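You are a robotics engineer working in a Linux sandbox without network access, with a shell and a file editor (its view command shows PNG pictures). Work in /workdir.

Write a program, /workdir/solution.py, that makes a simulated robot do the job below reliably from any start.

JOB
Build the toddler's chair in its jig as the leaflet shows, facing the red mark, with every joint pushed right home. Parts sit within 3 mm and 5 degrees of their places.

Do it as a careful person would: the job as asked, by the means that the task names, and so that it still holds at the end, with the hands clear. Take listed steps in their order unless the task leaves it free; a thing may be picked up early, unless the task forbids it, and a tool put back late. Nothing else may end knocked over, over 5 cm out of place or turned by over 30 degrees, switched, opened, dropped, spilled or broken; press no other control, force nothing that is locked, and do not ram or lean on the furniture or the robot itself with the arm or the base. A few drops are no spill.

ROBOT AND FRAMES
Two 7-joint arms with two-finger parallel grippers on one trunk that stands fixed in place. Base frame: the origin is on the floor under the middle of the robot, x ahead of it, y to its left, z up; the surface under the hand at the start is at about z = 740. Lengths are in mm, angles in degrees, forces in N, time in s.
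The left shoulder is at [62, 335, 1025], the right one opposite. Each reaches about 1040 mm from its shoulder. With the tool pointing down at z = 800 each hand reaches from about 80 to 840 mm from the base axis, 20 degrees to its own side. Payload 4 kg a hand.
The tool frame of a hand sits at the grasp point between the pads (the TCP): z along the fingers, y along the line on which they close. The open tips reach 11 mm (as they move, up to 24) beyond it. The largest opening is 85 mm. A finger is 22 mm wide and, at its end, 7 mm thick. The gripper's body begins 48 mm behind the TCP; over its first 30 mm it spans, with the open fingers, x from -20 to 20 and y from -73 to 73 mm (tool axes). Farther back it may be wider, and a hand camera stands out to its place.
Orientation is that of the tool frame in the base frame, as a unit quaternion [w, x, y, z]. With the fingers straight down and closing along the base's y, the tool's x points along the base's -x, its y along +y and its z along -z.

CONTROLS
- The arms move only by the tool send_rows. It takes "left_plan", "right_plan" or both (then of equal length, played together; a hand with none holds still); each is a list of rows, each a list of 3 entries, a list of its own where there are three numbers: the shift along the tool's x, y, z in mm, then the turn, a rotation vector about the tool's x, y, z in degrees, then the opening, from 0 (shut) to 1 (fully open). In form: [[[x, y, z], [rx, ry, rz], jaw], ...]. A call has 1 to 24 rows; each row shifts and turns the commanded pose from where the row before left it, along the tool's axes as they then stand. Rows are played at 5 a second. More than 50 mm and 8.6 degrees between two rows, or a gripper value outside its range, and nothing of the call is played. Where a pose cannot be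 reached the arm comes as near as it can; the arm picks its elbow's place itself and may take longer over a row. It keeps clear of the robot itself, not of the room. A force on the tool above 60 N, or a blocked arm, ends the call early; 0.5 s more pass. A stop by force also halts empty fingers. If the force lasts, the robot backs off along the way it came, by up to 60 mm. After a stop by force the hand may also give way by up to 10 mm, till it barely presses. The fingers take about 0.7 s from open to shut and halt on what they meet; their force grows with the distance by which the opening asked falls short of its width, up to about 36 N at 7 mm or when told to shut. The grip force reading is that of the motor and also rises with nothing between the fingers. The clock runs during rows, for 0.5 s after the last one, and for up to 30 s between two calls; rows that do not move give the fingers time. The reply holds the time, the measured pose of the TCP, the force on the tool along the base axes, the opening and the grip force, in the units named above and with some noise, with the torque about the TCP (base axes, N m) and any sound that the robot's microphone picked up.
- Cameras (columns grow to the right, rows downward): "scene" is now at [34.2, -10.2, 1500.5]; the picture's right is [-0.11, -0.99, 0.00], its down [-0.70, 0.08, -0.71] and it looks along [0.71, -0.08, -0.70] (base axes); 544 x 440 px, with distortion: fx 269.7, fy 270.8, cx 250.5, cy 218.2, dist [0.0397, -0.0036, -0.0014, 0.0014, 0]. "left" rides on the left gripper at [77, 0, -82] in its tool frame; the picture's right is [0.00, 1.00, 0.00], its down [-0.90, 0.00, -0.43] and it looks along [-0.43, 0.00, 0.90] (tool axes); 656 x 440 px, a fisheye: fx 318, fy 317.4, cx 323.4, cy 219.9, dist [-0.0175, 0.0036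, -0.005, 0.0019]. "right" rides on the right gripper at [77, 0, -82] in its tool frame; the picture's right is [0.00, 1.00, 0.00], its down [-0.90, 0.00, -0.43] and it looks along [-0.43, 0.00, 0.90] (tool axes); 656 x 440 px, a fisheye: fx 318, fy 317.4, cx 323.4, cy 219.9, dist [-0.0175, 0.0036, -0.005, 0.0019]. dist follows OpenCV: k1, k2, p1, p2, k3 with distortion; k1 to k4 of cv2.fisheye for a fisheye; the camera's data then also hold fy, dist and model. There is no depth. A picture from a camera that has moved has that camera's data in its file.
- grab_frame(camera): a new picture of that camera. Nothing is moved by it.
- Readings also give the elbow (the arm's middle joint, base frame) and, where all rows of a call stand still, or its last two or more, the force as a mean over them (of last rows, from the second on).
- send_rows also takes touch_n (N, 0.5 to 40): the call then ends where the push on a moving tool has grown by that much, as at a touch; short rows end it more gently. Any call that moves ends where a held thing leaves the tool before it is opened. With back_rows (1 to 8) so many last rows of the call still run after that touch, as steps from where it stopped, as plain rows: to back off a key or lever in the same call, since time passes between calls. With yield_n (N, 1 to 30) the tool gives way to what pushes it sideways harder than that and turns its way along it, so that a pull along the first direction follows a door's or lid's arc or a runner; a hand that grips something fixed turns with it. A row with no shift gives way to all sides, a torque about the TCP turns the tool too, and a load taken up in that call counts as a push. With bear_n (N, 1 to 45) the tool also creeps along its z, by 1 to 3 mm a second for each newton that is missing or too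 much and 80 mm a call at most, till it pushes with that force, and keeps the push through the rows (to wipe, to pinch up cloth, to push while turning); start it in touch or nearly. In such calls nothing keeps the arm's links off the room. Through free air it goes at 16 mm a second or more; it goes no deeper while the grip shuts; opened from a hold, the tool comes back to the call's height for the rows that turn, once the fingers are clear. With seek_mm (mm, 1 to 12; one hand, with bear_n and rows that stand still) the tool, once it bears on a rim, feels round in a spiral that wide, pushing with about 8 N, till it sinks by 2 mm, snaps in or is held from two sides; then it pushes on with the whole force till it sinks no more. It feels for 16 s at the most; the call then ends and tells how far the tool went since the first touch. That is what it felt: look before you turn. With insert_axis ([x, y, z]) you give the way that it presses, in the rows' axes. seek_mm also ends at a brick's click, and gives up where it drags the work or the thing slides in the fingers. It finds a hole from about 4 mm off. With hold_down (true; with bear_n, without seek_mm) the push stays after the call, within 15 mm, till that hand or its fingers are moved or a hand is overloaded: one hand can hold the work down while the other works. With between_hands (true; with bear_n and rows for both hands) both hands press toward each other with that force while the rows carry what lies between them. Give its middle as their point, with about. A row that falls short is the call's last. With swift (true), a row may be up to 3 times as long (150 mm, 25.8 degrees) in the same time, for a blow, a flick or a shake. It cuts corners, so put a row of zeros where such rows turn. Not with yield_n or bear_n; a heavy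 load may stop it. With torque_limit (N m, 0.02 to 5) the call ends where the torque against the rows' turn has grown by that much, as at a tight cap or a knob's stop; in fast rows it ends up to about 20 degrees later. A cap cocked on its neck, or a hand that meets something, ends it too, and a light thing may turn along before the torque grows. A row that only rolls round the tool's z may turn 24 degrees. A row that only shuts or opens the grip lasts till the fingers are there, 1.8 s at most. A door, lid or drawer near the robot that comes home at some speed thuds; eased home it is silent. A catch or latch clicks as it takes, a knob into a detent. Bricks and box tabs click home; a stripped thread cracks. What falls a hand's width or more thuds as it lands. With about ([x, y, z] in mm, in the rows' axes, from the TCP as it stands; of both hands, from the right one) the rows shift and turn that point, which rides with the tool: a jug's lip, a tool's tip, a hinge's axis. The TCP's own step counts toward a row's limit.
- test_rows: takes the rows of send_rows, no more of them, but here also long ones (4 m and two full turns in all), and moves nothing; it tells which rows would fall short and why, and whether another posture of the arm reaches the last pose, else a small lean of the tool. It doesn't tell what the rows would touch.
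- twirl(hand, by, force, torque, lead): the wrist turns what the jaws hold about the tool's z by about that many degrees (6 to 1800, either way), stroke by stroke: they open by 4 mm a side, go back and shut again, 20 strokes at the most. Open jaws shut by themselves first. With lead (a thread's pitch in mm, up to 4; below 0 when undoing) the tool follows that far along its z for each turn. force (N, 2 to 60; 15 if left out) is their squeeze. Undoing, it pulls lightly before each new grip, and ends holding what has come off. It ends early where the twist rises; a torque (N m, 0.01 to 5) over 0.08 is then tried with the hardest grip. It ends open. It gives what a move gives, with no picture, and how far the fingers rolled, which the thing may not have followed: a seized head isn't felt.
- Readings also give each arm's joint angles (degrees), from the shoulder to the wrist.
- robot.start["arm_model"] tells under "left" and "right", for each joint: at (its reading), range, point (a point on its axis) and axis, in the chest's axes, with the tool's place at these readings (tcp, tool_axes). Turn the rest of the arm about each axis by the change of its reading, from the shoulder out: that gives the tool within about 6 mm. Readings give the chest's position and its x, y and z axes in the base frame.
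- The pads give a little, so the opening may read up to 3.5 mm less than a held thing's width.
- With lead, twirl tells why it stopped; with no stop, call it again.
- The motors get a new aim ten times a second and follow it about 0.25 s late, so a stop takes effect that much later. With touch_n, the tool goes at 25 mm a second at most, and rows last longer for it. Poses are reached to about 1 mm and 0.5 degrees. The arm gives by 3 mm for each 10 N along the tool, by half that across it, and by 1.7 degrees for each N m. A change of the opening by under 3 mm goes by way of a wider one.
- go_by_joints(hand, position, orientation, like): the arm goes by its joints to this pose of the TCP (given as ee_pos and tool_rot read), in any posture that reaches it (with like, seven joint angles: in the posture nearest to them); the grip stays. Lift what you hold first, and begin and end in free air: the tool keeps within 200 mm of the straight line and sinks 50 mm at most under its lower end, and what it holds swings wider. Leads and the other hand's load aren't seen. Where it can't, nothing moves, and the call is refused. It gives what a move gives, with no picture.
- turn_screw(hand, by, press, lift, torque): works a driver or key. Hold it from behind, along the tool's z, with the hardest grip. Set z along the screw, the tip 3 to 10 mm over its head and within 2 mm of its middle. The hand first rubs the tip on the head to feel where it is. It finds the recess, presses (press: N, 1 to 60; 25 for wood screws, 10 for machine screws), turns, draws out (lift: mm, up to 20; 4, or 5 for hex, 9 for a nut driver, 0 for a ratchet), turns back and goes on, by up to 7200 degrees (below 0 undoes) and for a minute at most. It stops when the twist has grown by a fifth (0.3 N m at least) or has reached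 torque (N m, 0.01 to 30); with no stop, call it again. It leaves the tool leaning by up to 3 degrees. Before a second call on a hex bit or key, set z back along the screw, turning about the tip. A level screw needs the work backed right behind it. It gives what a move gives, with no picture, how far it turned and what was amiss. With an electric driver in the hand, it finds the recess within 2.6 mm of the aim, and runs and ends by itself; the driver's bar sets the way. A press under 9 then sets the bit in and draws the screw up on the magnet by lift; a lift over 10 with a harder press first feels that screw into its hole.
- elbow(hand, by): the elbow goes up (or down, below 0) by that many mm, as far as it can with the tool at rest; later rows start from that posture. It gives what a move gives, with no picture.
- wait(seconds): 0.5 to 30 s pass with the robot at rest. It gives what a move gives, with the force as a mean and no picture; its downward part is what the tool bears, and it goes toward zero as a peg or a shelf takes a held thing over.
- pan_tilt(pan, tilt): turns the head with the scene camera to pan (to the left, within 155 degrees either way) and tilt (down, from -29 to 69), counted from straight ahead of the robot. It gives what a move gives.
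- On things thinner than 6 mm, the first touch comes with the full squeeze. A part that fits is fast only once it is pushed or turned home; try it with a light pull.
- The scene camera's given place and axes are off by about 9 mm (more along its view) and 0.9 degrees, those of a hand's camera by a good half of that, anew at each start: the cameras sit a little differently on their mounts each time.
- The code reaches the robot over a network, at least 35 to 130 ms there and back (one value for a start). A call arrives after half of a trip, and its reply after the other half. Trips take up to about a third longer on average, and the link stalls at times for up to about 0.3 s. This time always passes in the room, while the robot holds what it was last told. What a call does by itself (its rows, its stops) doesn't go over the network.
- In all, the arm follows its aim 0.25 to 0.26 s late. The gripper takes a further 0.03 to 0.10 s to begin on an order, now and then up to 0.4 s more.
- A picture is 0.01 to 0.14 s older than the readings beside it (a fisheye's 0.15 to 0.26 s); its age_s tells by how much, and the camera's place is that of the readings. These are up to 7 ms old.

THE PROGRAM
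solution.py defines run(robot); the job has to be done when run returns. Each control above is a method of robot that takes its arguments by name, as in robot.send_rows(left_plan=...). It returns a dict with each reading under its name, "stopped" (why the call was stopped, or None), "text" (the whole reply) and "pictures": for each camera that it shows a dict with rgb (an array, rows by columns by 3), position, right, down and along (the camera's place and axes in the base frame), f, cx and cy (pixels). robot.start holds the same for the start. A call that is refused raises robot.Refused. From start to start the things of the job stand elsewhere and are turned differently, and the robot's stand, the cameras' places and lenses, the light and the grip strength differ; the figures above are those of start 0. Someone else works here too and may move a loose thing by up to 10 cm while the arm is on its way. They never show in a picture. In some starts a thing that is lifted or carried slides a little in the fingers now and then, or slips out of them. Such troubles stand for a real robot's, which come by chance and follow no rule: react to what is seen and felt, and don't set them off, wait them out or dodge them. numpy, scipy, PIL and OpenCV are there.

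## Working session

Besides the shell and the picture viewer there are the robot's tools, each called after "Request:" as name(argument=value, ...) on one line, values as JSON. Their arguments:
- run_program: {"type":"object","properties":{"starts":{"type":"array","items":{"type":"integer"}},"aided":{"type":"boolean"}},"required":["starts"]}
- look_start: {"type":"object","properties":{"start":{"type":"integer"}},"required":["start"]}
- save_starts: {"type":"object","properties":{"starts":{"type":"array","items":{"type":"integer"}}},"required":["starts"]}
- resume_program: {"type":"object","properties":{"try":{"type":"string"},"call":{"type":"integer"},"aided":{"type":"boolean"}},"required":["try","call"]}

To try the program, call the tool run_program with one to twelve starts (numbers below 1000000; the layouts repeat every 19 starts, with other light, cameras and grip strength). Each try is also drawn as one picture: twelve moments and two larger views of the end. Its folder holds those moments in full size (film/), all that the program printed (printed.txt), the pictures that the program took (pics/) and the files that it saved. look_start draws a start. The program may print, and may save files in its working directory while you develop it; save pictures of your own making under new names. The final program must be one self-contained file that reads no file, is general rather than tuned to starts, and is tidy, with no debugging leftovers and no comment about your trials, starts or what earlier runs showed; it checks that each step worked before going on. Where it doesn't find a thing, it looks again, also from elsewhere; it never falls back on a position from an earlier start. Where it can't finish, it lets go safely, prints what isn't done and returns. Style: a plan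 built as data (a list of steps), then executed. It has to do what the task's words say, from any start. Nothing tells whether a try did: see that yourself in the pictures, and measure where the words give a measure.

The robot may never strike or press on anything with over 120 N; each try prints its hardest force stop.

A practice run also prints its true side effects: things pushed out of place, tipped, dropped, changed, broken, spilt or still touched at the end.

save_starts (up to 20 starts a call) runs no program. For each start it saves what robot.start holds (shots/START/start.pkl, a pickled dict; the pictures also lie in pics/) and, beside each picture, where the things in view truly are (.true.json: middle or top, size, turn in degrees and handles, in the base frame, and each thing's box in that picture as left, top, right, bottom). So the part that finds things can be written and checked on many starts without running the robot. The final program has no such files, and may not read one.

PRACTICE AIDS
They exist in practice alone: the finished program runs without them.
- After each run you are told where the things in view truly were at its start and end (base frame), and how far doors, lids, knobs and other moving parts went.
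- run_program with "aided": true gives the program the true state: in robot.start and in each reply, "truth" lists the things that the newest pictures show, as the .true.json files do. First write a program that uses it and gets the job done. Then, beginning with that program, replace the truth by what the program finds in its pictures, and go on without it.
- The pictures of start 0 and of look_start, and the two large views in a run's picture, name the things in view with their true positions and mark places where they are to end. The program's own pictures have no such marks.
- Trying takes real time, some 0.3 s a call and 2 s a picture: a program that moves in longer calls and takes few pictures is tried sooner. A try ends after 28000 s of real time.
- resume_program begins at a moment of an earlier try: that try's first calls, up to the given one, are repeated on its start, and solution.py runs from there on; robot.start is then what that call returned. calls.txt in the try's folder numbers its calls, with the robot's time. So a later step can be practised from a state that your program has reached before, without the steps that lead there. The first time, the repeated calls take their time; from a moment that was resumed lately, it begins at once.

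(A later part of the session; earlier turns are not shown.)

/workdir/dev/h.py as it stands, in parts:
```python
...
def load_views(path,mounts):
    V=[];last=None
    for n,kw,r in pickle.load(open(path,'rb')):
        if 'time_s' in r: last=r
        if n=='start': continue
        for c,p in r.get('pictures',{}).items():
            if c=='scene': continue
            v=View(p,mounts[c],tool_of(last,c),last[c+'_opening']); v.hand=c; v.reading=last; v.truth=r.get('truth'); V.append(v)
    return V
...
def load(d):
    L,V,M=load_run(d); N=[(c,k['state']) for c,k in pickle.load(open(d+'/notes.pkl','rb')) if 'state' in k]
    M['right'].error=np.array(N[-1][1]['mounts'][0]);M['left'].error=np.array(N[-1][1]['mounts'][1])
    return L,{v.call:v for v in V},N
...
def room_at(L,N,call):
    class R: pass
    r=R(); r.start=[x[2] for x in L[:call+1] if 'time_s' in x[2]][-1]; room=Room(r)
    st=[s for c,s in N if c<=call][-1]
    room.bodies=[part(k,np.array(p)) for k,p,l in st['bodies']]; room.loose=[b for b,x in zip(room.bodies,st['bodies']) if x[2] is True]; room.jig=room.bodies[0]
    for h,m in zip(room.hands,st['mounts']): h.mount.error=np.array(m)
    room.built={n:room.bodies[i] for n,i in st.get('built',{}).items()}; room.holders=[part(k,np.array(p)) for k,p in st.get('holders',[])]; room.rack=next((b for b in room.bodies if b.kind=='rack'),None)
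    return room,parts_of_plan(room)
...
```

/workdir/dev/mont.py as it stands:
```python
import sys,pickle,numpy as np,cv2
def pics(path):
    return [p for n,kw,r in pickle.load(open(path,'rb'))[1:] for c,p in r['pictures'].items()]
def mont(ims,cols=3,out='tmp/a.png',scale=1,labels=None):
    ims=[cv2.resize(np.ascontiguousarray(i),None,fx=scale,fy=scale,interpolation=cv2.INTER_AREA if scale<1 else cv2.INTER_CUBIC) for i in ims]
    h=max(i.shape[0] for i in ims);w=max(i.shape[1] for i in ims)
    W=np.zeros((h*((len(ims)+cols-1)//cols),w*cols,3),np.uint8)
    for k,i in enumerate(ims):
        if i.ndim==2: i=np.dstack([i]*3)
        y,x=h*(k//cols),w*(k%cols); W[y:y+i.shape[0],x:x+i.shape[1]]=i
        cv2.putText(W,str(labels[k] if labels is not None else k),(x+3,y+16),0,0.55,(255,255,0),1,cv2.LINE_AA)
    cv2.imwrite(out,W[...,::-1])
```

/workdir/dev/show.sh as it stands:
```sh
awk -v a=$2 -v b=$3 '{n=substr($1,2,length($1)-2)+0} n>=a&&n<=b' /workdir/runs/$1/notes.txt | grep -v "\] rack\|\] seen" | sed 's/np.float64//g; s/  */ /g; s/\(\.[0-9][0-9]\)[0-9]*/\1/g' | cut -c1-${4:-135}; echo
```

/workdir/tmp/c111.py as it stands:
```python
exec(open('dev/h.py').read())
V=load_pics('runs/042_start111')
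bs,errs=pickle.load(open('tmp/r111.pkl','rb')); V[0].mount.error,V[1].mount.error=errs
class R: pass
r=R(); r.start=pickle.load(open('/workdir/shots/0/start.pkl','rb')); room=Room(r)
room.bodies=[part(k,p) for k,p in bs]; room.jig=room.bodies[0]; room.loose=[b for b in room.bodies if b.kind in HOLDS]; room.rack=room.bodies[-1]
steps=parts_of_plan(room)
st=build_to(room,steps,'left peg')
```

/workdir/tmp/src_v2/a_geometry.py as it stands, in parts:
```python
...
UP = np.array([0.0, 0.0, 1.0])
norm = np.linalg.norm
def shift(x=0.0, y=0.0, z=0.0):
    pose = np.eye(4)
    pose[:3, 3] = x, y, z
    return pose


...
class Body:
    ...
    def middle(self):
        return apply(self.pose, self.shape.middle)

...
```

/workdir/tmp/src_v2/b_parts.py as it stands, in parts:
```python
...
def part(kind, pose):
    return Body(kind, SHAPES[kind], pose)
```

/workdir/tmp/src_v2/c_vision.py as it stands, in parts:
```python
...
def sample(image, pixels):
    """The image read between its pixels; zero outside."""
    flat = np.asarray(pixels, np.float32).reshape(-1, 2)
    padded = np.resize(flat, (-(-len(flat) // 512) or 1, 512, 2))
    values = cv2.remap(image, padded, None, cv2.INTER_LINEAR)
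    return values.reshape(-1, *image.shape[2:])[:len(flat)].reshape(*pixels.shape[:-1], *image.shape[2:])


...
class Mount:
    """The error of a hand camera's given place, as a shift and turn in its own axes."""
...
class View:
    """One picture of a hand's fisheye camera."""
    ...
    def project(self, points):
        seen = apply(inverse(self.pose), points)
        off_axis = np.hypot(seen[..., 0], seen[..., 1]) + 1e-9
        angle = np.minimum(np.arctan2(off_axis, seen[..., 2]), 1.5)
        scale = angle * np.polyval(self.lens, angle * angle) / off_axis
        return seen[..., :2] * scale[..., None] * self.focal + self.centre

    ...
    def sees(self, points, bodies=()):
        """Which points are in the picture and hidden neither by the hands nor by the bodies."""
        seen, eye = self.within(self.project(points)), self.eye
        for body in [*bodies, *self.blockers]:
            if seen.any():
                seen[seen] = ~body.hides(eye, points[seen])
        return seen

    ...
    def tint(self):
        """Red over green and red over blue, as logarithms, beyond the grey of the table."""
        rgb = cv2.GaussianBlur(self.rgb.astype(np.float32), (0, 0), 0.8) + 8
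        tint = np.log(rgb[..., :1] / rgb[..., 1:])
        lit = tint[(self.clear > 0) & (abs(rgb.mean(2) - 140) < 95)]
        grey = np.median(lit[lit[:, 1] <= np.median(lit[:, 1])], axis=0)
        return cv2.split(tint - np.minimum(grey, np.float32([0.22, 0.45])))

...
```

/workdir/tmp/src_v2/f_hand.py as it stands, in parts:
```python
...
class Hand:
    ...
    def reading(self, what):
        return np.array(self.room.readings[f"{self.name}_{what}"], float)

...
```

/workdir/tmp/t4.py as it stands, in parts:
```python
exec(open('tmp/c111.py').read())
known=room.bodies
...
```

```bash
cd /workdir; cat src/k_plan.py; sed -n 1,330p src/j_build.py
```

```text
# ---------------------------------------------------------------------------- the plan

Chore = collections.namedtuple("Chore", "name action")

BACK, FRONT, LEFT, RIGHT = HALF_PITCH, -HALF_PITCH, HALF_PITCH, -HALF_PITCH
POST_FOOT = SEAT - TENON
SLAT_FEET = {name: GROOVE_FOOT + i * SLAT_HEIGHT for i, name in enumerate(("lowest", "middle", "highest"))}
# A step is given up after so many attempts; one that ends stuck counts as several.
MOST_ATTEMPTS, STUCK_ATTEMPTS = 40, 7


def at(x, y, z, heading):
    return shift(x, y, z) @ turn(z=heading)


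PLAN = [
    Chore("finding the kit", lambda room: start(room)),
    Step("back left leg", "leg", at(BACK, LEFT, 0, 180), SOCKET),
    Step("back right leg", "leg", at(BACK, RIGHT, 0, 90), SOCKET),
    Step("front left leg", "leg", at(FRONT, LEFT, 0, 270), SOCKET),
    Step("front right leg", "leg", at(FRONT, RIGHT, 0, 0), SOCKET),
    Step("back rail", "plain rail", at(BACK, 0, RAIL_FOOT, 90), RAIL_HEIGHT),
    Step("front rail", "plain rail", at(FRONT, 0, RAIL_FOOT, 90), RAIL_HEIGHT),
    Step("left rail", "pinned rail", at(0, LEFT, RAIL_FOOT, 0), RAIL_HEIGHT),
    Step("right rail", "pinned rail", at(0, RIGHT, RAIL_FOOT, 0), RAIL_HEIGHT),
    Step("rear middle board", "board", at(PIN_AT, 0, LEG_HEIGHT, 90), BOARD_HEIGHT, 11),
    Step("front middle board", "board", at(-PIN_AT, 0, LEG_HEIGHT, 90), BOARD_HEIGHT, 11),
    Step("back board", "board", at(BACK, 0, LEG_HEIGHT, 90), BOARD_HEIGHT, 15, BOARD_PLAY),
    Step("front board", "board", at(FRONT, 0, LEG_HEIGHT, 90), BOARD_HEIGHT, 15, BOARD_PLAY),
    Step("left peg", "peg", at(FRONT, LEFT, RAIL_FOOT, 0), SEAT - RAIL_FOOT, 30),
    Step("right peg", "peg", at(FRONT, RIGHT, RAIL_FOOT, 0), SEAT - RAIL_FOOT, 30),
    Step("left post", "post", at(BACK, LEFT, POST_FOOT, 270), TENON),
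    Step("right post", "post", at(BACK, RIGHT, POST_FOOT, 90), TENON),
    *(Step(f"{name} slat", "slat", at(BACK, 0, POST_FOOT + foot, 90), POST_HEIGHT - foot,
           min(POST_SHOULDER - foot - 20, 78)) for name, foot in SLAT_FEET.items()),
    Step("top rail", "top rail", at(BACK, 0, POST_FOOT + POST_SHOULDER, 90),
         POST_HEIGHT - POST_SHOULDER, 11),
    Chore("putting the rack back", put_rack_back),
    Chore("looking the chair over", check_chair),
]


def parts_of_plan(room):
    return [step.in_jig(room.jig) for step in PLAN if isinstance(step, Step)]


def still_to_do(room):
    return [step for step in PLAN if step.name not in room.built and step.name not in room.done]


def work_on(room, step):
    """Clears up after what went wrong before, or else does the step."""
    empty_hands(room)
    if room.lost:
        search(room)
        take_stock(room)
    elif isinstance(step, Chore):
        step.action(room)
        room.done.add(step.name)
    else:
        carry_out(room, step.in_jig(room.jig))


def withdraw(room):
    """Lets go of everything and takes both hands clear."""
    with contextlib.suppress(Trouble):
        empty_hands(room)
    for hand in room.hands:
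        with contextlib.suppress(Trouble):
            if hand.load:
                ease_down(hand)
            hand.park()


def run(robot):
    """Works on the first step that is not done, till all are or one has failed too often."""
    room, attempts = Room(robot), collections.Counter()
    while (steps := still_to_do(room)) and attempts[steps[0]] < MOST_ATTEMPTS:
        attempts[steps[0]] += 1
        try:
            work_on(room, steps[0])
        except Trouble as trouble:
            note(f"TROUBLE {steps[0].name}: {trouble}", room.readings.get('heard') or '')
            if isinstance(trouble, Stuck):
                attempts[steps[0]] += STUCK_ATTEMPTS
            if isinstance(trouble, Slipped):
                room.lose(dropped(trouble.body, room.bodies, 600))
    withdraw(room)
    print(f"Not done: {', '.join(step.name for step in steps)}." if steps else "The chair is built.")
# ---------------------------------------------------------------------------- building

TOUCH_N, DRAG_N, PUSH_N = 6.0, 7.0, 10.0
MOST_WEIGHT, MOST_TORQUE = 2.2, 0.18  # a hand that bears more has lifted something along with its part
BOARD_PLAY = 13.0  # how far a peg or a post can draw a board into place by its hole
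# Where a part is tried on its joint, in three rounds with a new look before each.
TAPS = [[(0, 0), (1.2, 0), (-1.2, 0), (0, 1.2), (0, -1.2)],
        [(0, 0), (1.3, 1.3), (-1.3, -1.3), (1.3, -1.3), (-1.3, 1.3)],
        [(0, 0), (2.6, 0), (-2.6, 0), (0, 2.6), (0, -2.6)]]


def reach_for(room, carry):
    """Brings the hand over the body and makes sure of its place."""
    hand, body, thought = carry.hand, carry.body, carry.body.pose
    note('==', carry.step.name, body.middle, cdesc(carry), state=state_of(room))
    hand.other.park()
    hand.travel(carry.pick.lookout)
    hand.grip(85)
    if body is room.rack:
        find_rack(hand)
    else:
        review(hand, body)
    if room.lost or max(offset_of(body.pose, thought)) > 3:
        raise Trouble("the parts do not lie as they were last seen")
    carry.pick.tool = body.pose @ inverse(thought) @ carry.pick.tool
    hand.other.park()


def close_in(hand, way):
    """Takes the open fingers to the approach's pose; False if they meet something on the way."""
    hand.grip(way.opening)
    hand.travel(way.entry)
    return not hand.line(way.tool, 5, touch_n=TOUCH_N) or offset_of(hand.tool, way.tool)[0] < 3


def end_slide(room, carry, gone):
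    """Lifts the fingers off a body that they have slid about that far; it has to be looked for there."""
    hand, body = carry.hand, carry.body
    if body is not room.rack:
        body.pose = shift(*gone) @ body.pose
        room.lose(body)
    hand.line(shift(*30 * UP - 3 * unit(gone)) @ hand.aim, 10)
    if body is room.rack:
        hand.travel(carry.put.lookout)
        hand.grip(85)
        find_rack(hand, gone)


def shove(room, carry):
    """Pushes the rack or a lying part along with the finger tips."""
    hand, offset = carry.hand, (carry.put.tool - carry.pick.tool)[:3, 3]
    reach_for(room, carry)
    if close_in(hand, carry.pick):
        hand.line(shift(*offset + 3 * unit(offset)) @ carry.pick.tool, 5, touch_n=12 if carry.body is room.rack else 8)
        note('slid', offset, off(hand.tool, shift(*offset) @ carry.pick.tool), hand.reading('ft_force'))
    end_slide(room, carry, offset)


def drag(room, carry):
    """Presses the finger tips on a lying body and draws it along, for as long as they stay on it."""
    hand, offset = carry.hand, (carry.put.tool - carry.pick.tool)[:3, 3]
    reach_for(room, carry)
    close_in(hand, carry.pick)
    floor, stages = carry.pick.tool[2, 3] - 11, int(norm(offset) / 30) + 1
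    hand.sink(floor - 2, DRAG_N)
    for _ in range(stages):
        if hand.tool[2, 3] > floor and norm(hand.reading("ft_force")) < 3 * DRAG_N:
            hand.line(shift(*offset / stages) @ hand.aim, 5, bear_n=DRAG_N, insert_axis=(-hand.aim[2, :3]).tolist())
    room.misses.append(carry.pick.tool)
    end_slide(room, carry, (hand.aim - carry.pick.tool)[:3, 3] * [1, 1, 0])


SLIDES = {SHOVE: shove, DRAG: drag}


def draw_back(carry, reason):
    """Gives up a grip that went wrong; the part has to be looked for anew."""
    hand, way = carry.hand, carry.pick
    note('BAD GRIP', reason, hand.opening, off(hand.tool, way.tool))
    hand.load = None
    hand.room.misses.append(way.tool)
    hand.room.lose(carry.body)
    hand.grip(way.opening)
    hand.line(way.entry.tool, 10)
    raise Trouble(reason)


def take_hold(carry):
    """Closes the fingers on the part; False if they meet something on the way or miss it."""
    hand = carry.hand
    if not close_in(hand, carry.pick):
        return False
    with contextlib.suppress(Trouble):
        hand.grip(0)
    if not -4 < hand.opening - carry.grasp.width < 4 + norm(carry.skew) / 2:
        return False
    hand.load = carry.body.at(inverse(carry.grasp.pose))
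    if not any(carry.skew):
        # The fingers centre and square the part between them; along the pads it stays where it was.
        miss = inverse(hand.tool) @ carry.pick.tool
        hand.load.pose = shift(*miss[:3, 3] * [1, 0, 1]) @ turn(y=turn_of(miss)[1]) @ hand.load.pose
    return True


def pick_up(carry):
    """Grips the part and lifts it."""
    hand, body, way = carry.hand, carry.body, carry.pick
    if not take_hold(carry):
        draw_back(carry, f"the fingers did not get hold of the {body.kind}")
    hand.room.remove(body)
    held_back = hand.line(shift(z=way.exit[2, 3] - way.tool[2, 3]) @ hand.aim, 5, touch_n=25)
    if held_back or norm(hand.reading("torque")) > MOST_TORQUE and -hand.reading("ft_force")[2] > MOST_WEIGHT:
        hand.line(way.tool, 5, touch_n=25)
        draw_back(carry, f"the {body.kind} does not come free")
    if hand.opening < carry.grasp.width - 5:
        hand.line(way.tool, 5, touch_n=TOUCH_N)
        draw_back(carry, f"the {body.kind} hangs by its very end")


def measure_load(hand, views):
    """The held part as the views show it; it may have slid or swung about the line on which the fingers close."""
    tool, bodies, thought = hand.tool, hand.room.bodies, hand.held
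    pads = tool @ shift(z=12) @ turn(y=np.degrees(np.arctan2(tool[2, 0], tool[2, 2])))
    play = 0.1 if len(views) == 1 and thought.kind == "post" else 1.0
    options = [fit(thought, views, [0.15, 0.3, 3, 0.2, play, 0.2], bodies, about=pads)]
    for across, down, swing in ((0, 24, 3 * play), (3, 16, 30), (25, 6, 6)):
        slid = settle(thought, views, [across, 0, down, 0, swing, 0], bodies, pads, 1200)
        options.append(fit(slid, views, np.clip([across, 0, down, 0, swing, 0], 0.2, 3), bodies, about=pads))
    shares = [agreement(option, views, bodies)[0] for option in options]
    merits = shares - np.array([0, 0.04, 0.1, 0.12])
    # A single view cannot tell small shifts along its rays, so those count for little.
    plain = options[int(np.argmax(merits[:2]))]
    for i, option in enumerate(options[2:], 2):
        pixels = [[view.project(apply(body.pose, body.shape.corners)) for view in views] for body in (plain, option)]
        if np.median(norm(np.subtract(*pixels), axis=2), axis=1).max() < 4:
            merits[i] -= 0.2
    seen = options[int(np.argmax(merits))]
    if len(views) > 1 or max(shares) < 0.45:
        freed = [refit(body, views, bodies, 1.6) for body in (thought, seen)]
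        askew = max(freed, key=lambda body: evidence(body, views, bodies))
        shares.append(agreement(askew, views, bodies)[0])
        if shares[-1] > max(shares[:-1]) + 0.08:
            seen = askew
    seen = lengthwise(seen, views, bodies, thought.shape.high[0] - 5)
    if seen.kind in MOUTHS:
        seen = identify(seen, views, bodies, 0.8 if seen.kind == "post" and len(views) > 1 else 1.3)
    note('held', hand.opening, off(seen.pose, thought.pose), np.round(shares, 2).tolist(), truth_off(seen), held=(seen.kind, thought.pose, seen.pose))
    return seen


def check_board(hand, step, views):
    """Makes sure that a peg or a post can draw the board under it into place."""
    board = board_under(hand.room, step)
    if board and len(views) > 1:
        others = [hand.held, *hand.room.besides(board)]
        seen = fit(settle(board, views, [4, 4, 0, 0, 0, 1.5], others), views, [2, 2, 0, 0, 0, 1], others)
        seen = lengthwise(seen, views, others, 100)
        if evidence(seen, views, others) > evidence(board, views, others) + 10:
            board.pose = seen.pose
    if norm(hole_offset(hand.room, step)) > BOARD_PLAY + 1:
        hand.room.lose(board)
        raise Trouble("the board under it has shifted")


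def look_at_load(hand, closely):
    """Finds how the part sits in the fingers, with the other hand's camera too if need be; returns the views."""
    views = [hand.look()]
    seen = measure_load(hand, views)
    moved = max(np.divide(offset_of(seen.pose, hand.held.pose), [5, 2.5])) > 1
    stood_up = seen.kind in SQUARE and slant_of(hand.tool) > 55
    if closely or moved or stood_up or agreement(seen, views, hand.room.bodies)[0] < 0.45:
        views += look_across(hand.other, seen.middle - 25 * UP)
        hand.other.park()
        seen = measure_load(hand, views)
    hand.held = seen
    return views


def hand_over(giver, step):
    """Lets the other hand take the held part in a way that suits the step; returns that hand's carry."""
    taker = giver.other
    for _ in range(3):
        taker.park()
        plan = Planner(giver.room).take_over(step, giver, giver.held, giver.grasp)
        if not plan:
            break
        offer, carry = plan
        note('offer', offer.tool[:3, 3], cdesc(carry))
        giver.travel(giver.stance(offer.tool))
        taker.travel(carry.pick.entry)
        giver.held = measure_load(giver, [giver.look(), taker.look()])
        planned, carry.pick.tool = carry.pick.tool, giver.held.pose @ carry.grasp.pose
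        if max(offset_of(carry.pick.tool, planned)) < 6:
            leaver, way = (giver, offer) if take_hold(carry) else (taker, carry.pick)
            note('taken', leaver is giver, taker.opening, off(taker.tool, carry.pick.tool), taker.reading('ft_force'))
            leaver.load = None
            with contextlib.suppress(Trouble):
                leaver.grip(way.opening)
            with contextlib.suppress(Trouble):
                leaver.line(way.exit, 15)
            leaver.line(way.exit)
            leaver.park()
            if taker.load:
                return carry
    raise Stuck(f"the {step.kind} cannot be handed over")


def lower(hand, step, early, aside, force):
    """Lets the held part down into its joint; returns how far from home it stays, or None if it stands on the rim.

    It passes the rim with little force, so that an end that catches there does not swing it in the fingers.
    """
    home = (step.place @ inverse(hand.load.pose))[2, 3]
    past_rim = max(early, 5.0, step.depth - 5 - BOARD_HEIGHT * (step.kind in ("peg", "post", "slat")))
    if norm(aside) > 1.5:
        note('aside', aside)
        if not hand.sink(home + step.depth - 10, force) or hand.line(shift(*-aside) @ hand.aim, 2, touch_n=TOUCH_N):
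            return None
    hand.sink(home + past_rim, force)
    if hand.tool[2, 3] > home + past_rim + 2:
        return None
    touched = not hand.sink(home + (early if early > 1 else -12), PUSH_N)
    short = hand.tool[2, 3] - home
    if not -6 < short < max(early + 4, past_rim - 2):
        return None
    return short if touched else max(short, 3.0)


def set_in(hand, step, way):
    """Lowers the held part into its place; returns the approach and how far from home the part still is.

    A part that stands on the rim is lifted and tried again. One that binds in its joint is left
    there to be pushed, since drawing it out would lift its neighbours.
    """
    early = way.tool[2, 3] - way.entry.tool[2, 3] + step.depth + 6
    for failures, taps in enumerate(TAPS):
        hand.travel(way.lookout)
        views = look_at_load(hand, failures > 0)
        check_board(hand, step, views)
        grasp, aside = hand.grasp, hole_offset(hand.room, step)
        home, over_joint = step.place @ grasp.pose, shift(*aside + (step.depth + 6) * UP)
        if max(offset_of(shift(z=early) @ home, way.tool)) > 4 or not hand.stance(over_joint @ home):
            way = put_approach(hand, step, grasp, hand.room.bodies)
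            if way is None:
                raise Misheld(f"the {step.kind} cannot be set in as the fingers hold it")
            early = way.tool[2, 3] - home[2, 3]
        for tap in taps:
            entry = over_joint @ step.place @ shift(*tap) @ grasp.pose
            hand.travel(hand.stance(entry) or way.entry)
            try:
                short = lower(hand, step, early, aside, TOUCH_N if step.kind in SQUARE else 1.5 * 2 ** failures)
                note('in', short is not None, off(hand.tool, home), round(early, 1), tap)
                if short is not None:
                    return way, short
                hand.line(shift(z=entry[2, 3] - hand.aim[2, 3]) @ hand.aim, 5)
            except Slipped:
                note('SLIPPED at the place')
                return way, step.depth
    raise Stuck(f"the {step.kind} does not go into its place")


def let_go(hand, step, way):
    """Opens the fingers and draws them off the part, which is then taken to lie at the step's place."""
    body, hand.load = part(step.kind, step.place), None
    hand.room.lay(body)
    hand.grip(way.opening)
    if hand.room.readings.get('heard'): note('HEARD', hand.room.readings['heard'])
    leave = way.exit[:3, 3] - way.tool[:3, 3]
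    leave[2] = max(way.exit[2, 3] - hand.aim[2, 3], min(leave[2], 30))
    hand.line(shift(*leave) @ hand.aim, 10)
    return body


def push_for(hand, body, spot, rise):
    """The stance over a spot from which the shut fingers can press on a body, and their pose there; or None."""
    room, probes, options = hand.room, probes_of(hand_shape(0)), []
    for tool in presses(hand, body, spot, range(0, 60, 10), (0, -25, 25), range(0, 360, 30)):
        stance = hand.stance(shift(z=rise + 14) @ tool)
        gaps = (room.gap(apply(tool, probes) + z * UP, room.bodies, 8) for z in np.arange(6, rise + 20, 12))
        if stance and hand.stance(shift(z=-14) @ tool) and all(gap > 4 for gap in gaps):
            options.append((slant_of(tool) + abs(stance.joints - hand.joints).max() / 4, stance, tool))
    return by_cost(options)[0][1:] if options else None


def push_home(hand, body, seen):
    """Presses on a part's top, toward its higher end; returns how far from home it stays, or None."""
    slope = seen.pose[2, 0] * (body.kind not in SQUARE)
    for toward in (55, 18, 0) if abs(slope) > 0.03 else (0,):
        spot = body.middle + toward * np.sign(slope) * seen.pose[:3, 0] * [1, 1, 0]
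        rise = max(seen.middle[2] - body.middle[2], 0.0) + toward * abs(slope)
        push = push_for(hand, body, spot, rise)
        if push:
            stance, tool = push
            hand.grip(0)
            hand.travel(stance)
            hand.line(shift(z=-14) @ tool, 4, touch_n=PUSH_N)
            short = hand.tool[2, 3] - tool[2, 3]
            note('pushed', round(slant_of(tool)), off(hand.tool, tool)[:3])
            hand.line(stance.tool, 10)
            return short
    note('NO PUSH')
    return None


def inspect(hand, body, lookout, rise):
    """Where a part that was set in really is, or None; it may stand up to rise short of home."""
    others, tilt = hand.room.besides(body), 4 + min(rise, 24) / 4
    hand.travel(lookout)
    hand.grip(85)
    views, seen, shares = [], None, [0.0]
    for look in (lambda: [hand.look()], lambda: look_across(hand, body.middle),
                 lambda: look_down(hand, *body.middle[:2], -20, body.middle[2] - 100)):
        views += look()
        raised = settle(body.at(shift(z=rise / 2) @ body.pose), views, [3, 3, 4 + rise / 2, tilt, tilt, 2],
                        others, tries=700)
        options = [fit(body, views, [1, 1, 0.2, 0.1, 0.1, 0.5], others), fit(raised, views, [2] * 6, others)]
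        shares = [agreement(option, views, others)[0] for option in options]
        seen = options[int(shares[1] > shares[0] + 0.05 and max(offset_of(options[1].pose, body.pose)) > 4.5)]
        seen = identify(seen, views, others, 0.9) if body.kind in SQUARE else lengthwise(seen, views, others, 100)
        note('placed', off(seen.pose, body.pose), np.round(shares, 2).tolist(), truth_off(body), placed=(seen.kind, body.pose, seen.pose))
        if max(shares) > 0.45 and sits_at(seen, body):
            break
    return seen if max(shares) > 0.4 else None


def sits_at(seen, body, play=0.0):
    """Whether a part is seen where the body is; with play, both its ends may lie that far aside."""
    ends = np.subtract(*(apply(one.pose, box(HALF_PITCH, 0, 0)) for one in (seen, body)))
    return (norm(seen.middle - body.middle) < 2.8 and offset_of(seen.pose, body.pose)[1] < 4
            or norm(ends, axis=1).max() < play and abs(ends[:, 2]).max() < 2.8)
```

```bash
cd /workdir; for f in $(grep -l "search peg" runs/*/notes.txt); do echo "## $f"; grep -n "search peg\|FOUND peg\|peg is nowhere\|hold of the peg" $f | sed 's/np.float64//g; s/  */ /g; s/\(\.[0-9][0-9]\)[0-9]*/\1/g' | cut -d: -f2- | cut -c1-120 | head -14; done; cat dev/t59.py | head -30
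```

```text
## runs/017_start18/notes.txt
[392] == search peg [456.2 74.5 967.3]
[431] FOUND peg [832.5 -11.5 749.9] [ 376.3 -86. -217.4] lean 88 [0.85, 69.17]
## runs/020_start18/notes.txt
[499] == search peg [ 564.4 -100.8 959.8]
[509] FOUND peg [ 620.1 -356.6 746.9] [ 55.7 -255.8 -212.9] lean 90 [0.79, 200.0]
## runs/022_start6/notes.txt
[397] == search peg [ 584.5 -101. 970.1]
[410] FOUND peg [ 581.7 -320.7 746. ] [ -2.8 -219.7 -224.1] lean 90 [0.67, 279.4]
## runs/023_start15/notes.txt
[364] == search peg [ 603.8 -327.5 973.7]
[377] FOUND peg [ 638.8 -307.5 745.3] [ 35.1 20. -228.4] lean 89 [0.57, 294.19] true [0.2 0.5 0.7] tilt 90
[390] == search peg [604.3 -64.5 967.8]
[441] TROUBLE left peg: a peg is nowhere to be seen 
[441] == search peg [604.3 -64.5 967.8]
[492] TROUBLE left peg: a peg is nowhere to be seen 
[492] == search peg [604.3 -64.5 967.8]
[545] TROUBLE left peg: a peg is nowhere to be seen 
## runs/028_start21/notes.txt
[445] == search peg [ 550.2 -345.1 970.8]
[455] FOUND peg [ 518.2 -363.1 748.5] [ -31.9 -18. -222.4] lean 91 [0.76, 219.75] true [ 0.8 0.1 -2.5] tilt 90
[468] == search peg [ 518. -362.4 748.5]
[478] FOUND peg [ 518.6 -363. 749. ] [ 0.6 -0.6 0.5] lean 91 [0.74, 206.89] true [ 0.4 0. -3. ] tilt 90
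[489] == search peg [ 519. -361.8 749. ]
[499] FOUND peg [ 513.1 -362.2 749.5] [-5.9 -0.3 0.5] lean 93 [0.71, 215.19] true [-0.1 -0.8 -3.5] tilt 90
## runs/028_start23/notes.txt
[491] == search peg [ 532.9 43.8 1033.6]
[539] FOUND peg [483.6 44. 910.4] [ -49.4 0.3 -123.2] lean 90 [0.59, 934.42] true [ 0.4 -0. -0.4] tilt 90
[584] == search peg [488.9 -58.2 954.7]
[594] FOUND peg [488.6 -59.5 931.1] [ -0.3 -1.3 -23.6] lean 180 [0.75, 266.78] true [ 0.4 0.5 -0.1] tilt 0
## runs/028_start30/notes.txt
[512] == search peg [ 605.8 -65.7 1024.3]
[525] FOUND peg [580.2 -65.7 910.2] [ -25.6 0. -114.1] lean 90 [0.62, 379.38] true [-0.2 0.7 -0.2] tilt 90
## runs/029_start40/notes.txt
[541] == search peg [ 549. -394.8 819.3]
[552] FOUND peg [ 539.1 -313.9 746. ] [ -9.9 80.9 -73.3] lean 90 [0.72, 234.64] true [-0.1 -0.1 0. ] tilt 90
## runs/029_start41/notes.txt
[436] == search peg [611.3 30.3 931.1]
[451] FOUND peg [611.3 29.8 931.2] [-0.1 -0.4 0.1] lean 0 [0.72, 406.65] true [-0.3 0.2 -0.2] tilt 0
## runs/029_start42/notes.txt
[731] == search peg [ 563.9 -417.8 818.4]
[745] FOUND peg [ 469.7 -273. 746. ] [-94.2 144.9 -72.4] lean 90 [0.7, 232.87] true [ 0.3 -0. 0. ] tilt 90
## runs/029_start44/notes.txt
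[506] == search peg [581.5 -9.6 930.9]
[555] FOUND peg [559.3 -9.7 909.9] [-22.2 -0.1 -21. ] lean 90 [0.56, 1116.21] true [-0.3 -0.3 0.1] tilt 90
## runs/029_start45/notes.txt
[548] == search peg [ 573.9 -132.5 767.3]
[549] == search peg [ 573.9 -132.5 767.3]
[563] FOUND peg [ 609.9 -154.4 746. ] [ 36. -21.8 -21.3] lean 90 [0.8, 325.92] true [ 0.1 0.4 -0. ] tilt 90
[574] == search peg [ 611.6 -154.5 746. ]
[588] FOUND peg [ 614.4 -128.8 746. ] [ 2.8 25.7 -0. ] lean 90 [0.82, 311.41] true [-0.4 -0.2 -0. ] tilt 90
## runs/031_start47/notes.txt
[398] == search peg [ 552.6 -107.6 930.6]
[409] FOUND peg [ 483.9 -290.2 746. ] [ -68.7 -182.6 -184.6] lean 90 [0.65, 137.65] true [-0.9 -1.8 -0. ] tilt 90
## runs/031_start48/notes.txt
[494] == search peg [549.2 66.4 930.9]
[505] FOUND peg [549.7 66.6 930.8] [ 0.5 0.2 -0.2] lean 0 [0.64, 252.85] true [ 0.3 -0.6 0.2] tilt 0
## runs/031_start49/notes.txt
[417] == search peg [ 664.1 -213.9 767.2]
[431] FOUND peg [ 664.5 -213.6 767. ] [ 0.4 0.3 -0.2] lean 0 [0.71, 198.99] true [-0.5 -0.4 -0. ] tilt 0
## runs/033_start52/notes.txt
[674] == search peg [ 649.5 -282.7 767.1]
[688] FOUND peg [ 642. -238.6 746. ] [ -7.5 44.1 -21.1] lean 90 [0.69, 249.3] true [-0. -0.4 0. ] tilt 90
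## runs/033_start54/notes.txt
[388] == search peg [ 623.2 -423.7 818.9]
[402] FOUND peg [ 647.6 -427.4 799.5] [ 24.4 -3.7 -19.4] lean 89 [0.72, 253.33] true [-0.6 -1.6 -1.5] tilt 90
## runs/033_start55/notes.txt
[390] == search peg [567.8 -93. 930.8]
[404] FOUND peg [568.1 -93.3 930.7] [ 0.4 -0.2 -0.1] lean 0 [0.62, 445.85] true [-0.1 0.3 0.3] tilt 0
## runs/033_start56/notes.txt
[519] == search peg [ 591.7 -262.7 767. ]
[533] FOUND peg [ 550.7 -264.7 746. ] [-41. -2.1 -21. ] lean 90 [0.74, 257.49] true [ 0.3 -0.3 -0. ] tilt 90
[545] == search peg [ 585.7 -443.2 819.3]
[559] FOUND peg [ 656.9 -530.7 746. ] [ 71.2 -87.6 -73.3] lean 90 [0.74, 268.89] true [ 0.1 -0.3 0. ] tilt 90
## runs/038_start77/notes.txt
[615] == search peg [599.9 -77.8 930.5]
[629] FOUND peg [ 640.9 -259.5 767. ] [ 41.1 -181.7 -163.5] lean 180 [0.77, 196.88] true [ 0.1 -0.5 0. ] tilt 0
## runs/039_start89/notes.txt
[556] == search peg [565.6 94.3 930.3]
[604] TROUBLE left peg: a peg is nowhere to be seen 
[604] == search peg [565.6 94.3 930.3]
[620] FOUND peg [644.1 57. 894.5] [ 78.5 -37.3 -35.8] lean 89 [0.51, 223.4] true [ 55.9 -87. 2.5] tilt 104
[667] FOUND peg [1002.3 67.5 746. ] [346.8 411.6 -47. ] lean 90 [0.71, 184.78] true [0.7 0.5 0. ] tilt 90
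[760] FOUND peg [863.1 155.3 749.5] [ 219. 98.3 -144.9] lean 90 [0.81, 48.35] true [139.9 -87.3 -3.5] tilt 90
[760] == search peg [1002.3 67.5 746. ]
[823] FOUND peg [1002.9 68.2 746. ] [0.6 0.7 0. ] lean 90 [0.59, 366.34] true [ 0.1 -0.2 -0. ] tilt 90
exec(open('dev/h.py').read())
def note(*a,**k): pass
for s in map(int,sys.argv[1:]):
  for name in ('back board','front board'):
    for d in (-35,18):
        room,steps=fake_room(s); room.rack=[b for b in room.bodies if b.kind=='rack'][0]; st=build_to(room,steps,name)
        b=[b for b in room.loose if b.kind=='board'][0]; b.pose=shift(1,d)@st.place@turn(z=1); t=time.time()
        k=Planner(room).by_sliding(st,[b]); print(s,name,d,k and (cdesc(k),k.pick.opening,k.pick.tool[:3,3]-b.middle,k.pick.tool[:3,1],k.pick.tool[:3,2]),round(time.time()-t,1))
```

```bash
cd /workdir; export OMP_NUM_THREADS=1; cat > tmp/mkcases.py <<'E'
exec(open('dev/h.py').read())
import re
def note(*a,**k): pass
cases=[]
for f in sorted(glob.glob('runs/0[23]*/notes.txt')):
    lines=open(f).read().replace('np.float64','').splitlines(); d=os.path.dirname(f)
    if not any('search peg' in l for l in lines): continue
    try: L,V,N=load(d)
    except Exception as e: print(d,e); continue
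    a=None
    for l in lines:
        c=int(l[1:l.index(']')]) if l.startswith('[') else 0
        if 'search peg' in l: a=c; last=np.array(re.findall(r'-?\d+\.\d*',l)[:3],float)
        if a and ('FOUND peg' in l or 'peg is nowhere' in l):
            if 'FOUND' in l:
                m=np.array(re.findall(r'-?\d+\.\d*',l)[:3],float)
                if 'true' in l: m=m+np.array(re.findall(r'-?\d+\.\d*',l.split('true')[1])[:3],float)
            else: m=np.array([700,-30,897.]) if '89' in d else None
            if [c for c,s in N if c==a]:
                try: room,steps=room_at(L,N,a)
                except Exception as e: print(d,a,'no room',repr(e)); a=None; continue
                views=[V[k] for k in V if a<k<=c]
                cases.append((f'{d[5:]}:{a}',[(b.kind,b.pose) for b in room.bodies],[(dict(rgb=v.rgb,right=v.given[:3,0],down=v.given[:3,1],along=v.given[:3,2],f=v.focal[0],fy=v.focal[1],cx=v.centre[0],cy=v.centre[1],dist=v.lens[:-1][::-1]),v.mount.error,v.tool,v.reading[v.hand+'_opening']) for v in views],last,m)); print(cases[-1][0],len(views),m)
            else: print(d,a,'no state')
            a=None
exec(open('tmp/c111.py').read())
for n,S in {'a':[428,431,434],'b':[k for k in V if 428<=k<=473],'c':[480,484,487,490]}.items():
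    cases.append(('111'+n,[(b.kind,b.pose) for b in room.bodies if not (b.kind=='peg' and b.middle[0]<600)],[(dict(rgb=v.rgb,right=v.given[:3,0],down=v.given[:3,1],along=v.given[:3,2],f=v.focal[0],fy=v.focal[1],cx=v.centre[0],cy=v.centre[1],dist=v.lens[:-1][::-1]),v.mount.error,v.tool,85) for v in (V[k] for k in S)],np.array([560,100,930.]),np.array([621,-180,746.])))
pickle.dump(cases,open('tmp/pegcases.pkl','wb')); print(len(cases))
E
python tmp/mkcases.py; cat >> dev/h.py <<'E'
def peg_cases(path='/workdir/tmp/pegcases.pkl'):
    for name,bs,vs,last,m in pickle.load(open(path,'rb')):
        views=[]
        for p,e,tool,op in vs:
            M=Mount(); M.error=e; views.append(View(p,M,tool,min(85,op)))
        yield name,[part(k,p) for k,p in bs],views,part('peg',shift(*last-26*UP)),m
E
```

```text
020_start18:499 3 [ 620.1 -356.6  746.9]
022_start6:397 4 [ 581.7 -320.7  746. ]
023_start15:364 4 [ 639. -307.  746.]
023_start15:390 15 None
023_start15:441 15 None
023_start15:492 15 None
028_start21:445 3 [ 519. -363.  746.]
028_start21:468 3 [ 519. -363.  746.]
028_start21:489 3 [ 513. -363.  746.]
028_start23:491 14 [484.  44. 910.]
028_start23:584 3 [489. -59. 931.]
028_start30:512 4 [580. -65. 910.]
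029_start40:541 3 [ 539. -314.  746.]
029_start41:436 4 [611.  30. 931.]
029_start42:731 4 [ 470. -273.  746.]
029_start44:506 15 [559. -10. 910.]
029_start45:549 4 [ 610. -154.  746.]
029_start45:574 4 [ 614. -129.  746.]
031_start47:398 3 [ 483. -292.  746.]
031_start48:494 3 [550.  66. 931.]
031_start49:417 4 [ 664. -214.  767.]
033_start52:674 4 [ 642. -239.  746.]
033_start54:388 4 [ 647. -429.  798.]
033_start55:390 4 [568. -93. 931.]
033_start56:519 4 [ 551. -265.  746.]
033_start56:545 4 [ 657. -531.  746.]
038_start77:615 4 [ 641. -260.  767.]
039_start89:556 14 [700. -30. 897.]
039_start89:604 4 [700. -30. 897.]
039_start89:760 14 [1003.   68.  746.]
33
```

```bash
cd /workdir; export OMP_NUM_THREADS=1; cat > tmp/t5.py <<'E'
exec(open('dev/h.py').read())
ims=[];labs=[]
for i,(name,known,views,lost,m) in enumerate(peg_cases()):
    if m is None: continue
    vs=sorted([v for v in views if v.sees(m[None]+5*UP,known)[0]],key=lambda v:norm(v.eye-m))
    print(i,name,len(views),len(vs),end=' ')
    for v in vs[:3]:
        p=v.project(m); c=cv2.getRectSubPix(v.rgb,(80,80),tuple(map(float,p))); ims.append(c); labs.append(i)
        print(sample(cv2.blur(v.rgb,(3,3)),p[None])[0],np.array([sample(t,p[None])[0] for t in v.tint()]),end=' ')
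    print()
mont(ims,11,scale=1.8,labels=labs)
E
python tmp/t5.py
```

```text
0 020_start18:499 3 3 [60 32 16] [0.41 0.77] [58 31 17] [0.39 0.69] [56 30 15] [0.39 0.74] 
1 022_start6:397 4 4 [47 28 19] [0.36 0.58] [50 28 17] [0.41 0.68] [51 31 21] [0.38 0.61] 
2 023_start15:364 4 4 [42 24 15] [0.35 0.54] [46 25 14] [0.39 0.68] [48 28 19] [0.34 0.51] 
6 028_start21:445 3 3 [61 42 33] [0.25 0.33] [65 41 29] [0.32 0.5 ] [66 39 25] [0.39 0.62] 
7 028_start21:468 3 3 [69 44 33] [0.3  0.45] [65 44 36] [0.27 0.33] [72 43 27] [0.37 0.64] 
8 028_start21:489 3 3 [66 42 31] [0.31 0.45] [68 47 38] [0.26 0.33] [70 42 26] [0.38 0.63] 
9 028_start23:491 14 9 [46 24 14] [0.38 0.63] [64 43 34] [0.3  0.43] [31 15  9] [0.42 0.66] 
10 028_start23:584 3 3 [38 19  8] [0.48 0.87] [82 48 30] [0.41 0.72] [44 23 11] [0.43 0.78] 
11 028_start30:512 4 4 [43 26 16] [0.35 0.59] [50 30 18] [0.38 0.64] [57 43 35] [0.19 0.22] 
12 029_start40:541 3 3 [85 54 36] [0.36 0.59] [90 63 49] [0.28 0.4 ] [103  79  68] [0.21 0.24] 
13 029_start41:436 4 4 [41 21 10] [0.44 0.77] [28 14  5] [0.41 0.77] [27 11  4] [0.51 0.85] 
14 029_start42:731 4 3 [75 48 34] [0.32 0.44] [75 54 43] [0.24 0.32] [72 44 29] [0.38 0.64] 
15 029_start44:506 15 10 [51 35 28] [0.23 0.27] [36 20  9] [0.38 0.74] [67 39 24] [0.39 0.67] 
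16 029_start45:549 4 4 [90 50 26] [0.4  0.74] [91 52 31] [0.36 0.6 ] [95 53 31] [0.38 0.65] 
17 029_start45:574 4 4 [84 49 30] [0.34 0.56] [80 44 23] [0.39 0.72] [78 44 26] [0.37 0.6 ] 
18 031_start47:398 3 2 [54 29 16] [0.37 0.67] [50 26 14] [0.4  0.68] 
19 031_start48:494 3 3 [31 14  5] [0.51 0.92] [26 12  5] [0.44 0.74] [73 44 26] [0.4  0.71] 
20 031_start49:417 4 4 [49 31 19] [0.29 0.55] [74 46 33] [0.31 0.49] [42 25 17] [0.34 0.52] 
21 033_start52:674 4 4 [48 28 17] [0.38 0.62] [63 40 29] [0.33 0.49] [63 44 36] [0.26 0.33] 
22 033_start54:388 4 3 [90 56 43] [0.33 0.47] [82 48 29] [0.38 0.68] [78 46 28] [0.41 0.71] 
23 033_start55:390 4 4 [80 44 24] [0.38 0.73] [35 15  5] [0.45 0.87] [65 35 21] [0.38 0.65] 
24 033_start56:519 4 4 [83 53 41] [0.26 0.31] [83 47 28] [0.36 0.58] [89 53 35] [0.32 0.5 ] 
25 033_start56:545 4 4 [83 46 25] [0.39 0.71] [80 43 23] [0.41 0.74] [81 44 23] [0.4  0.75] 
26 038_start77:615 4 4 [59 36 21] [0.31 0.52] [35 19  9] [0.37 0.63] [64 36 19] [0.38 0.69] 
27 039_start89:556 14 8 [79 70 61] [0.01 0.03] [61 51 39] [0.08 0.2 ] [96 74 46] [0.16 0.46] 
28 039_start89:604 4 4 [91 71 46] [0.14 0.4 ] [154 129  92] [0.08 0.28] [125  94  58] [0.18 0.5 ] 
29 039_start89:760 14 6 [36 19 10] [0.41 0.7 ] [38 21 11] [0.38 0.69] [39 21 11] [0.41 0.73] 
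30 111a 3 1 [21  9  4] [0.47 0.69] 
31 111b 14 5 [39 21 10] [0.44 0.83] [35 17  9] [0.44 0.75] [21  9  4] [0.47 0.69] 
32 111c 4 2 [25 11  4] [0.48 0.81] [23 10  4] [0.47 0.79] 
```

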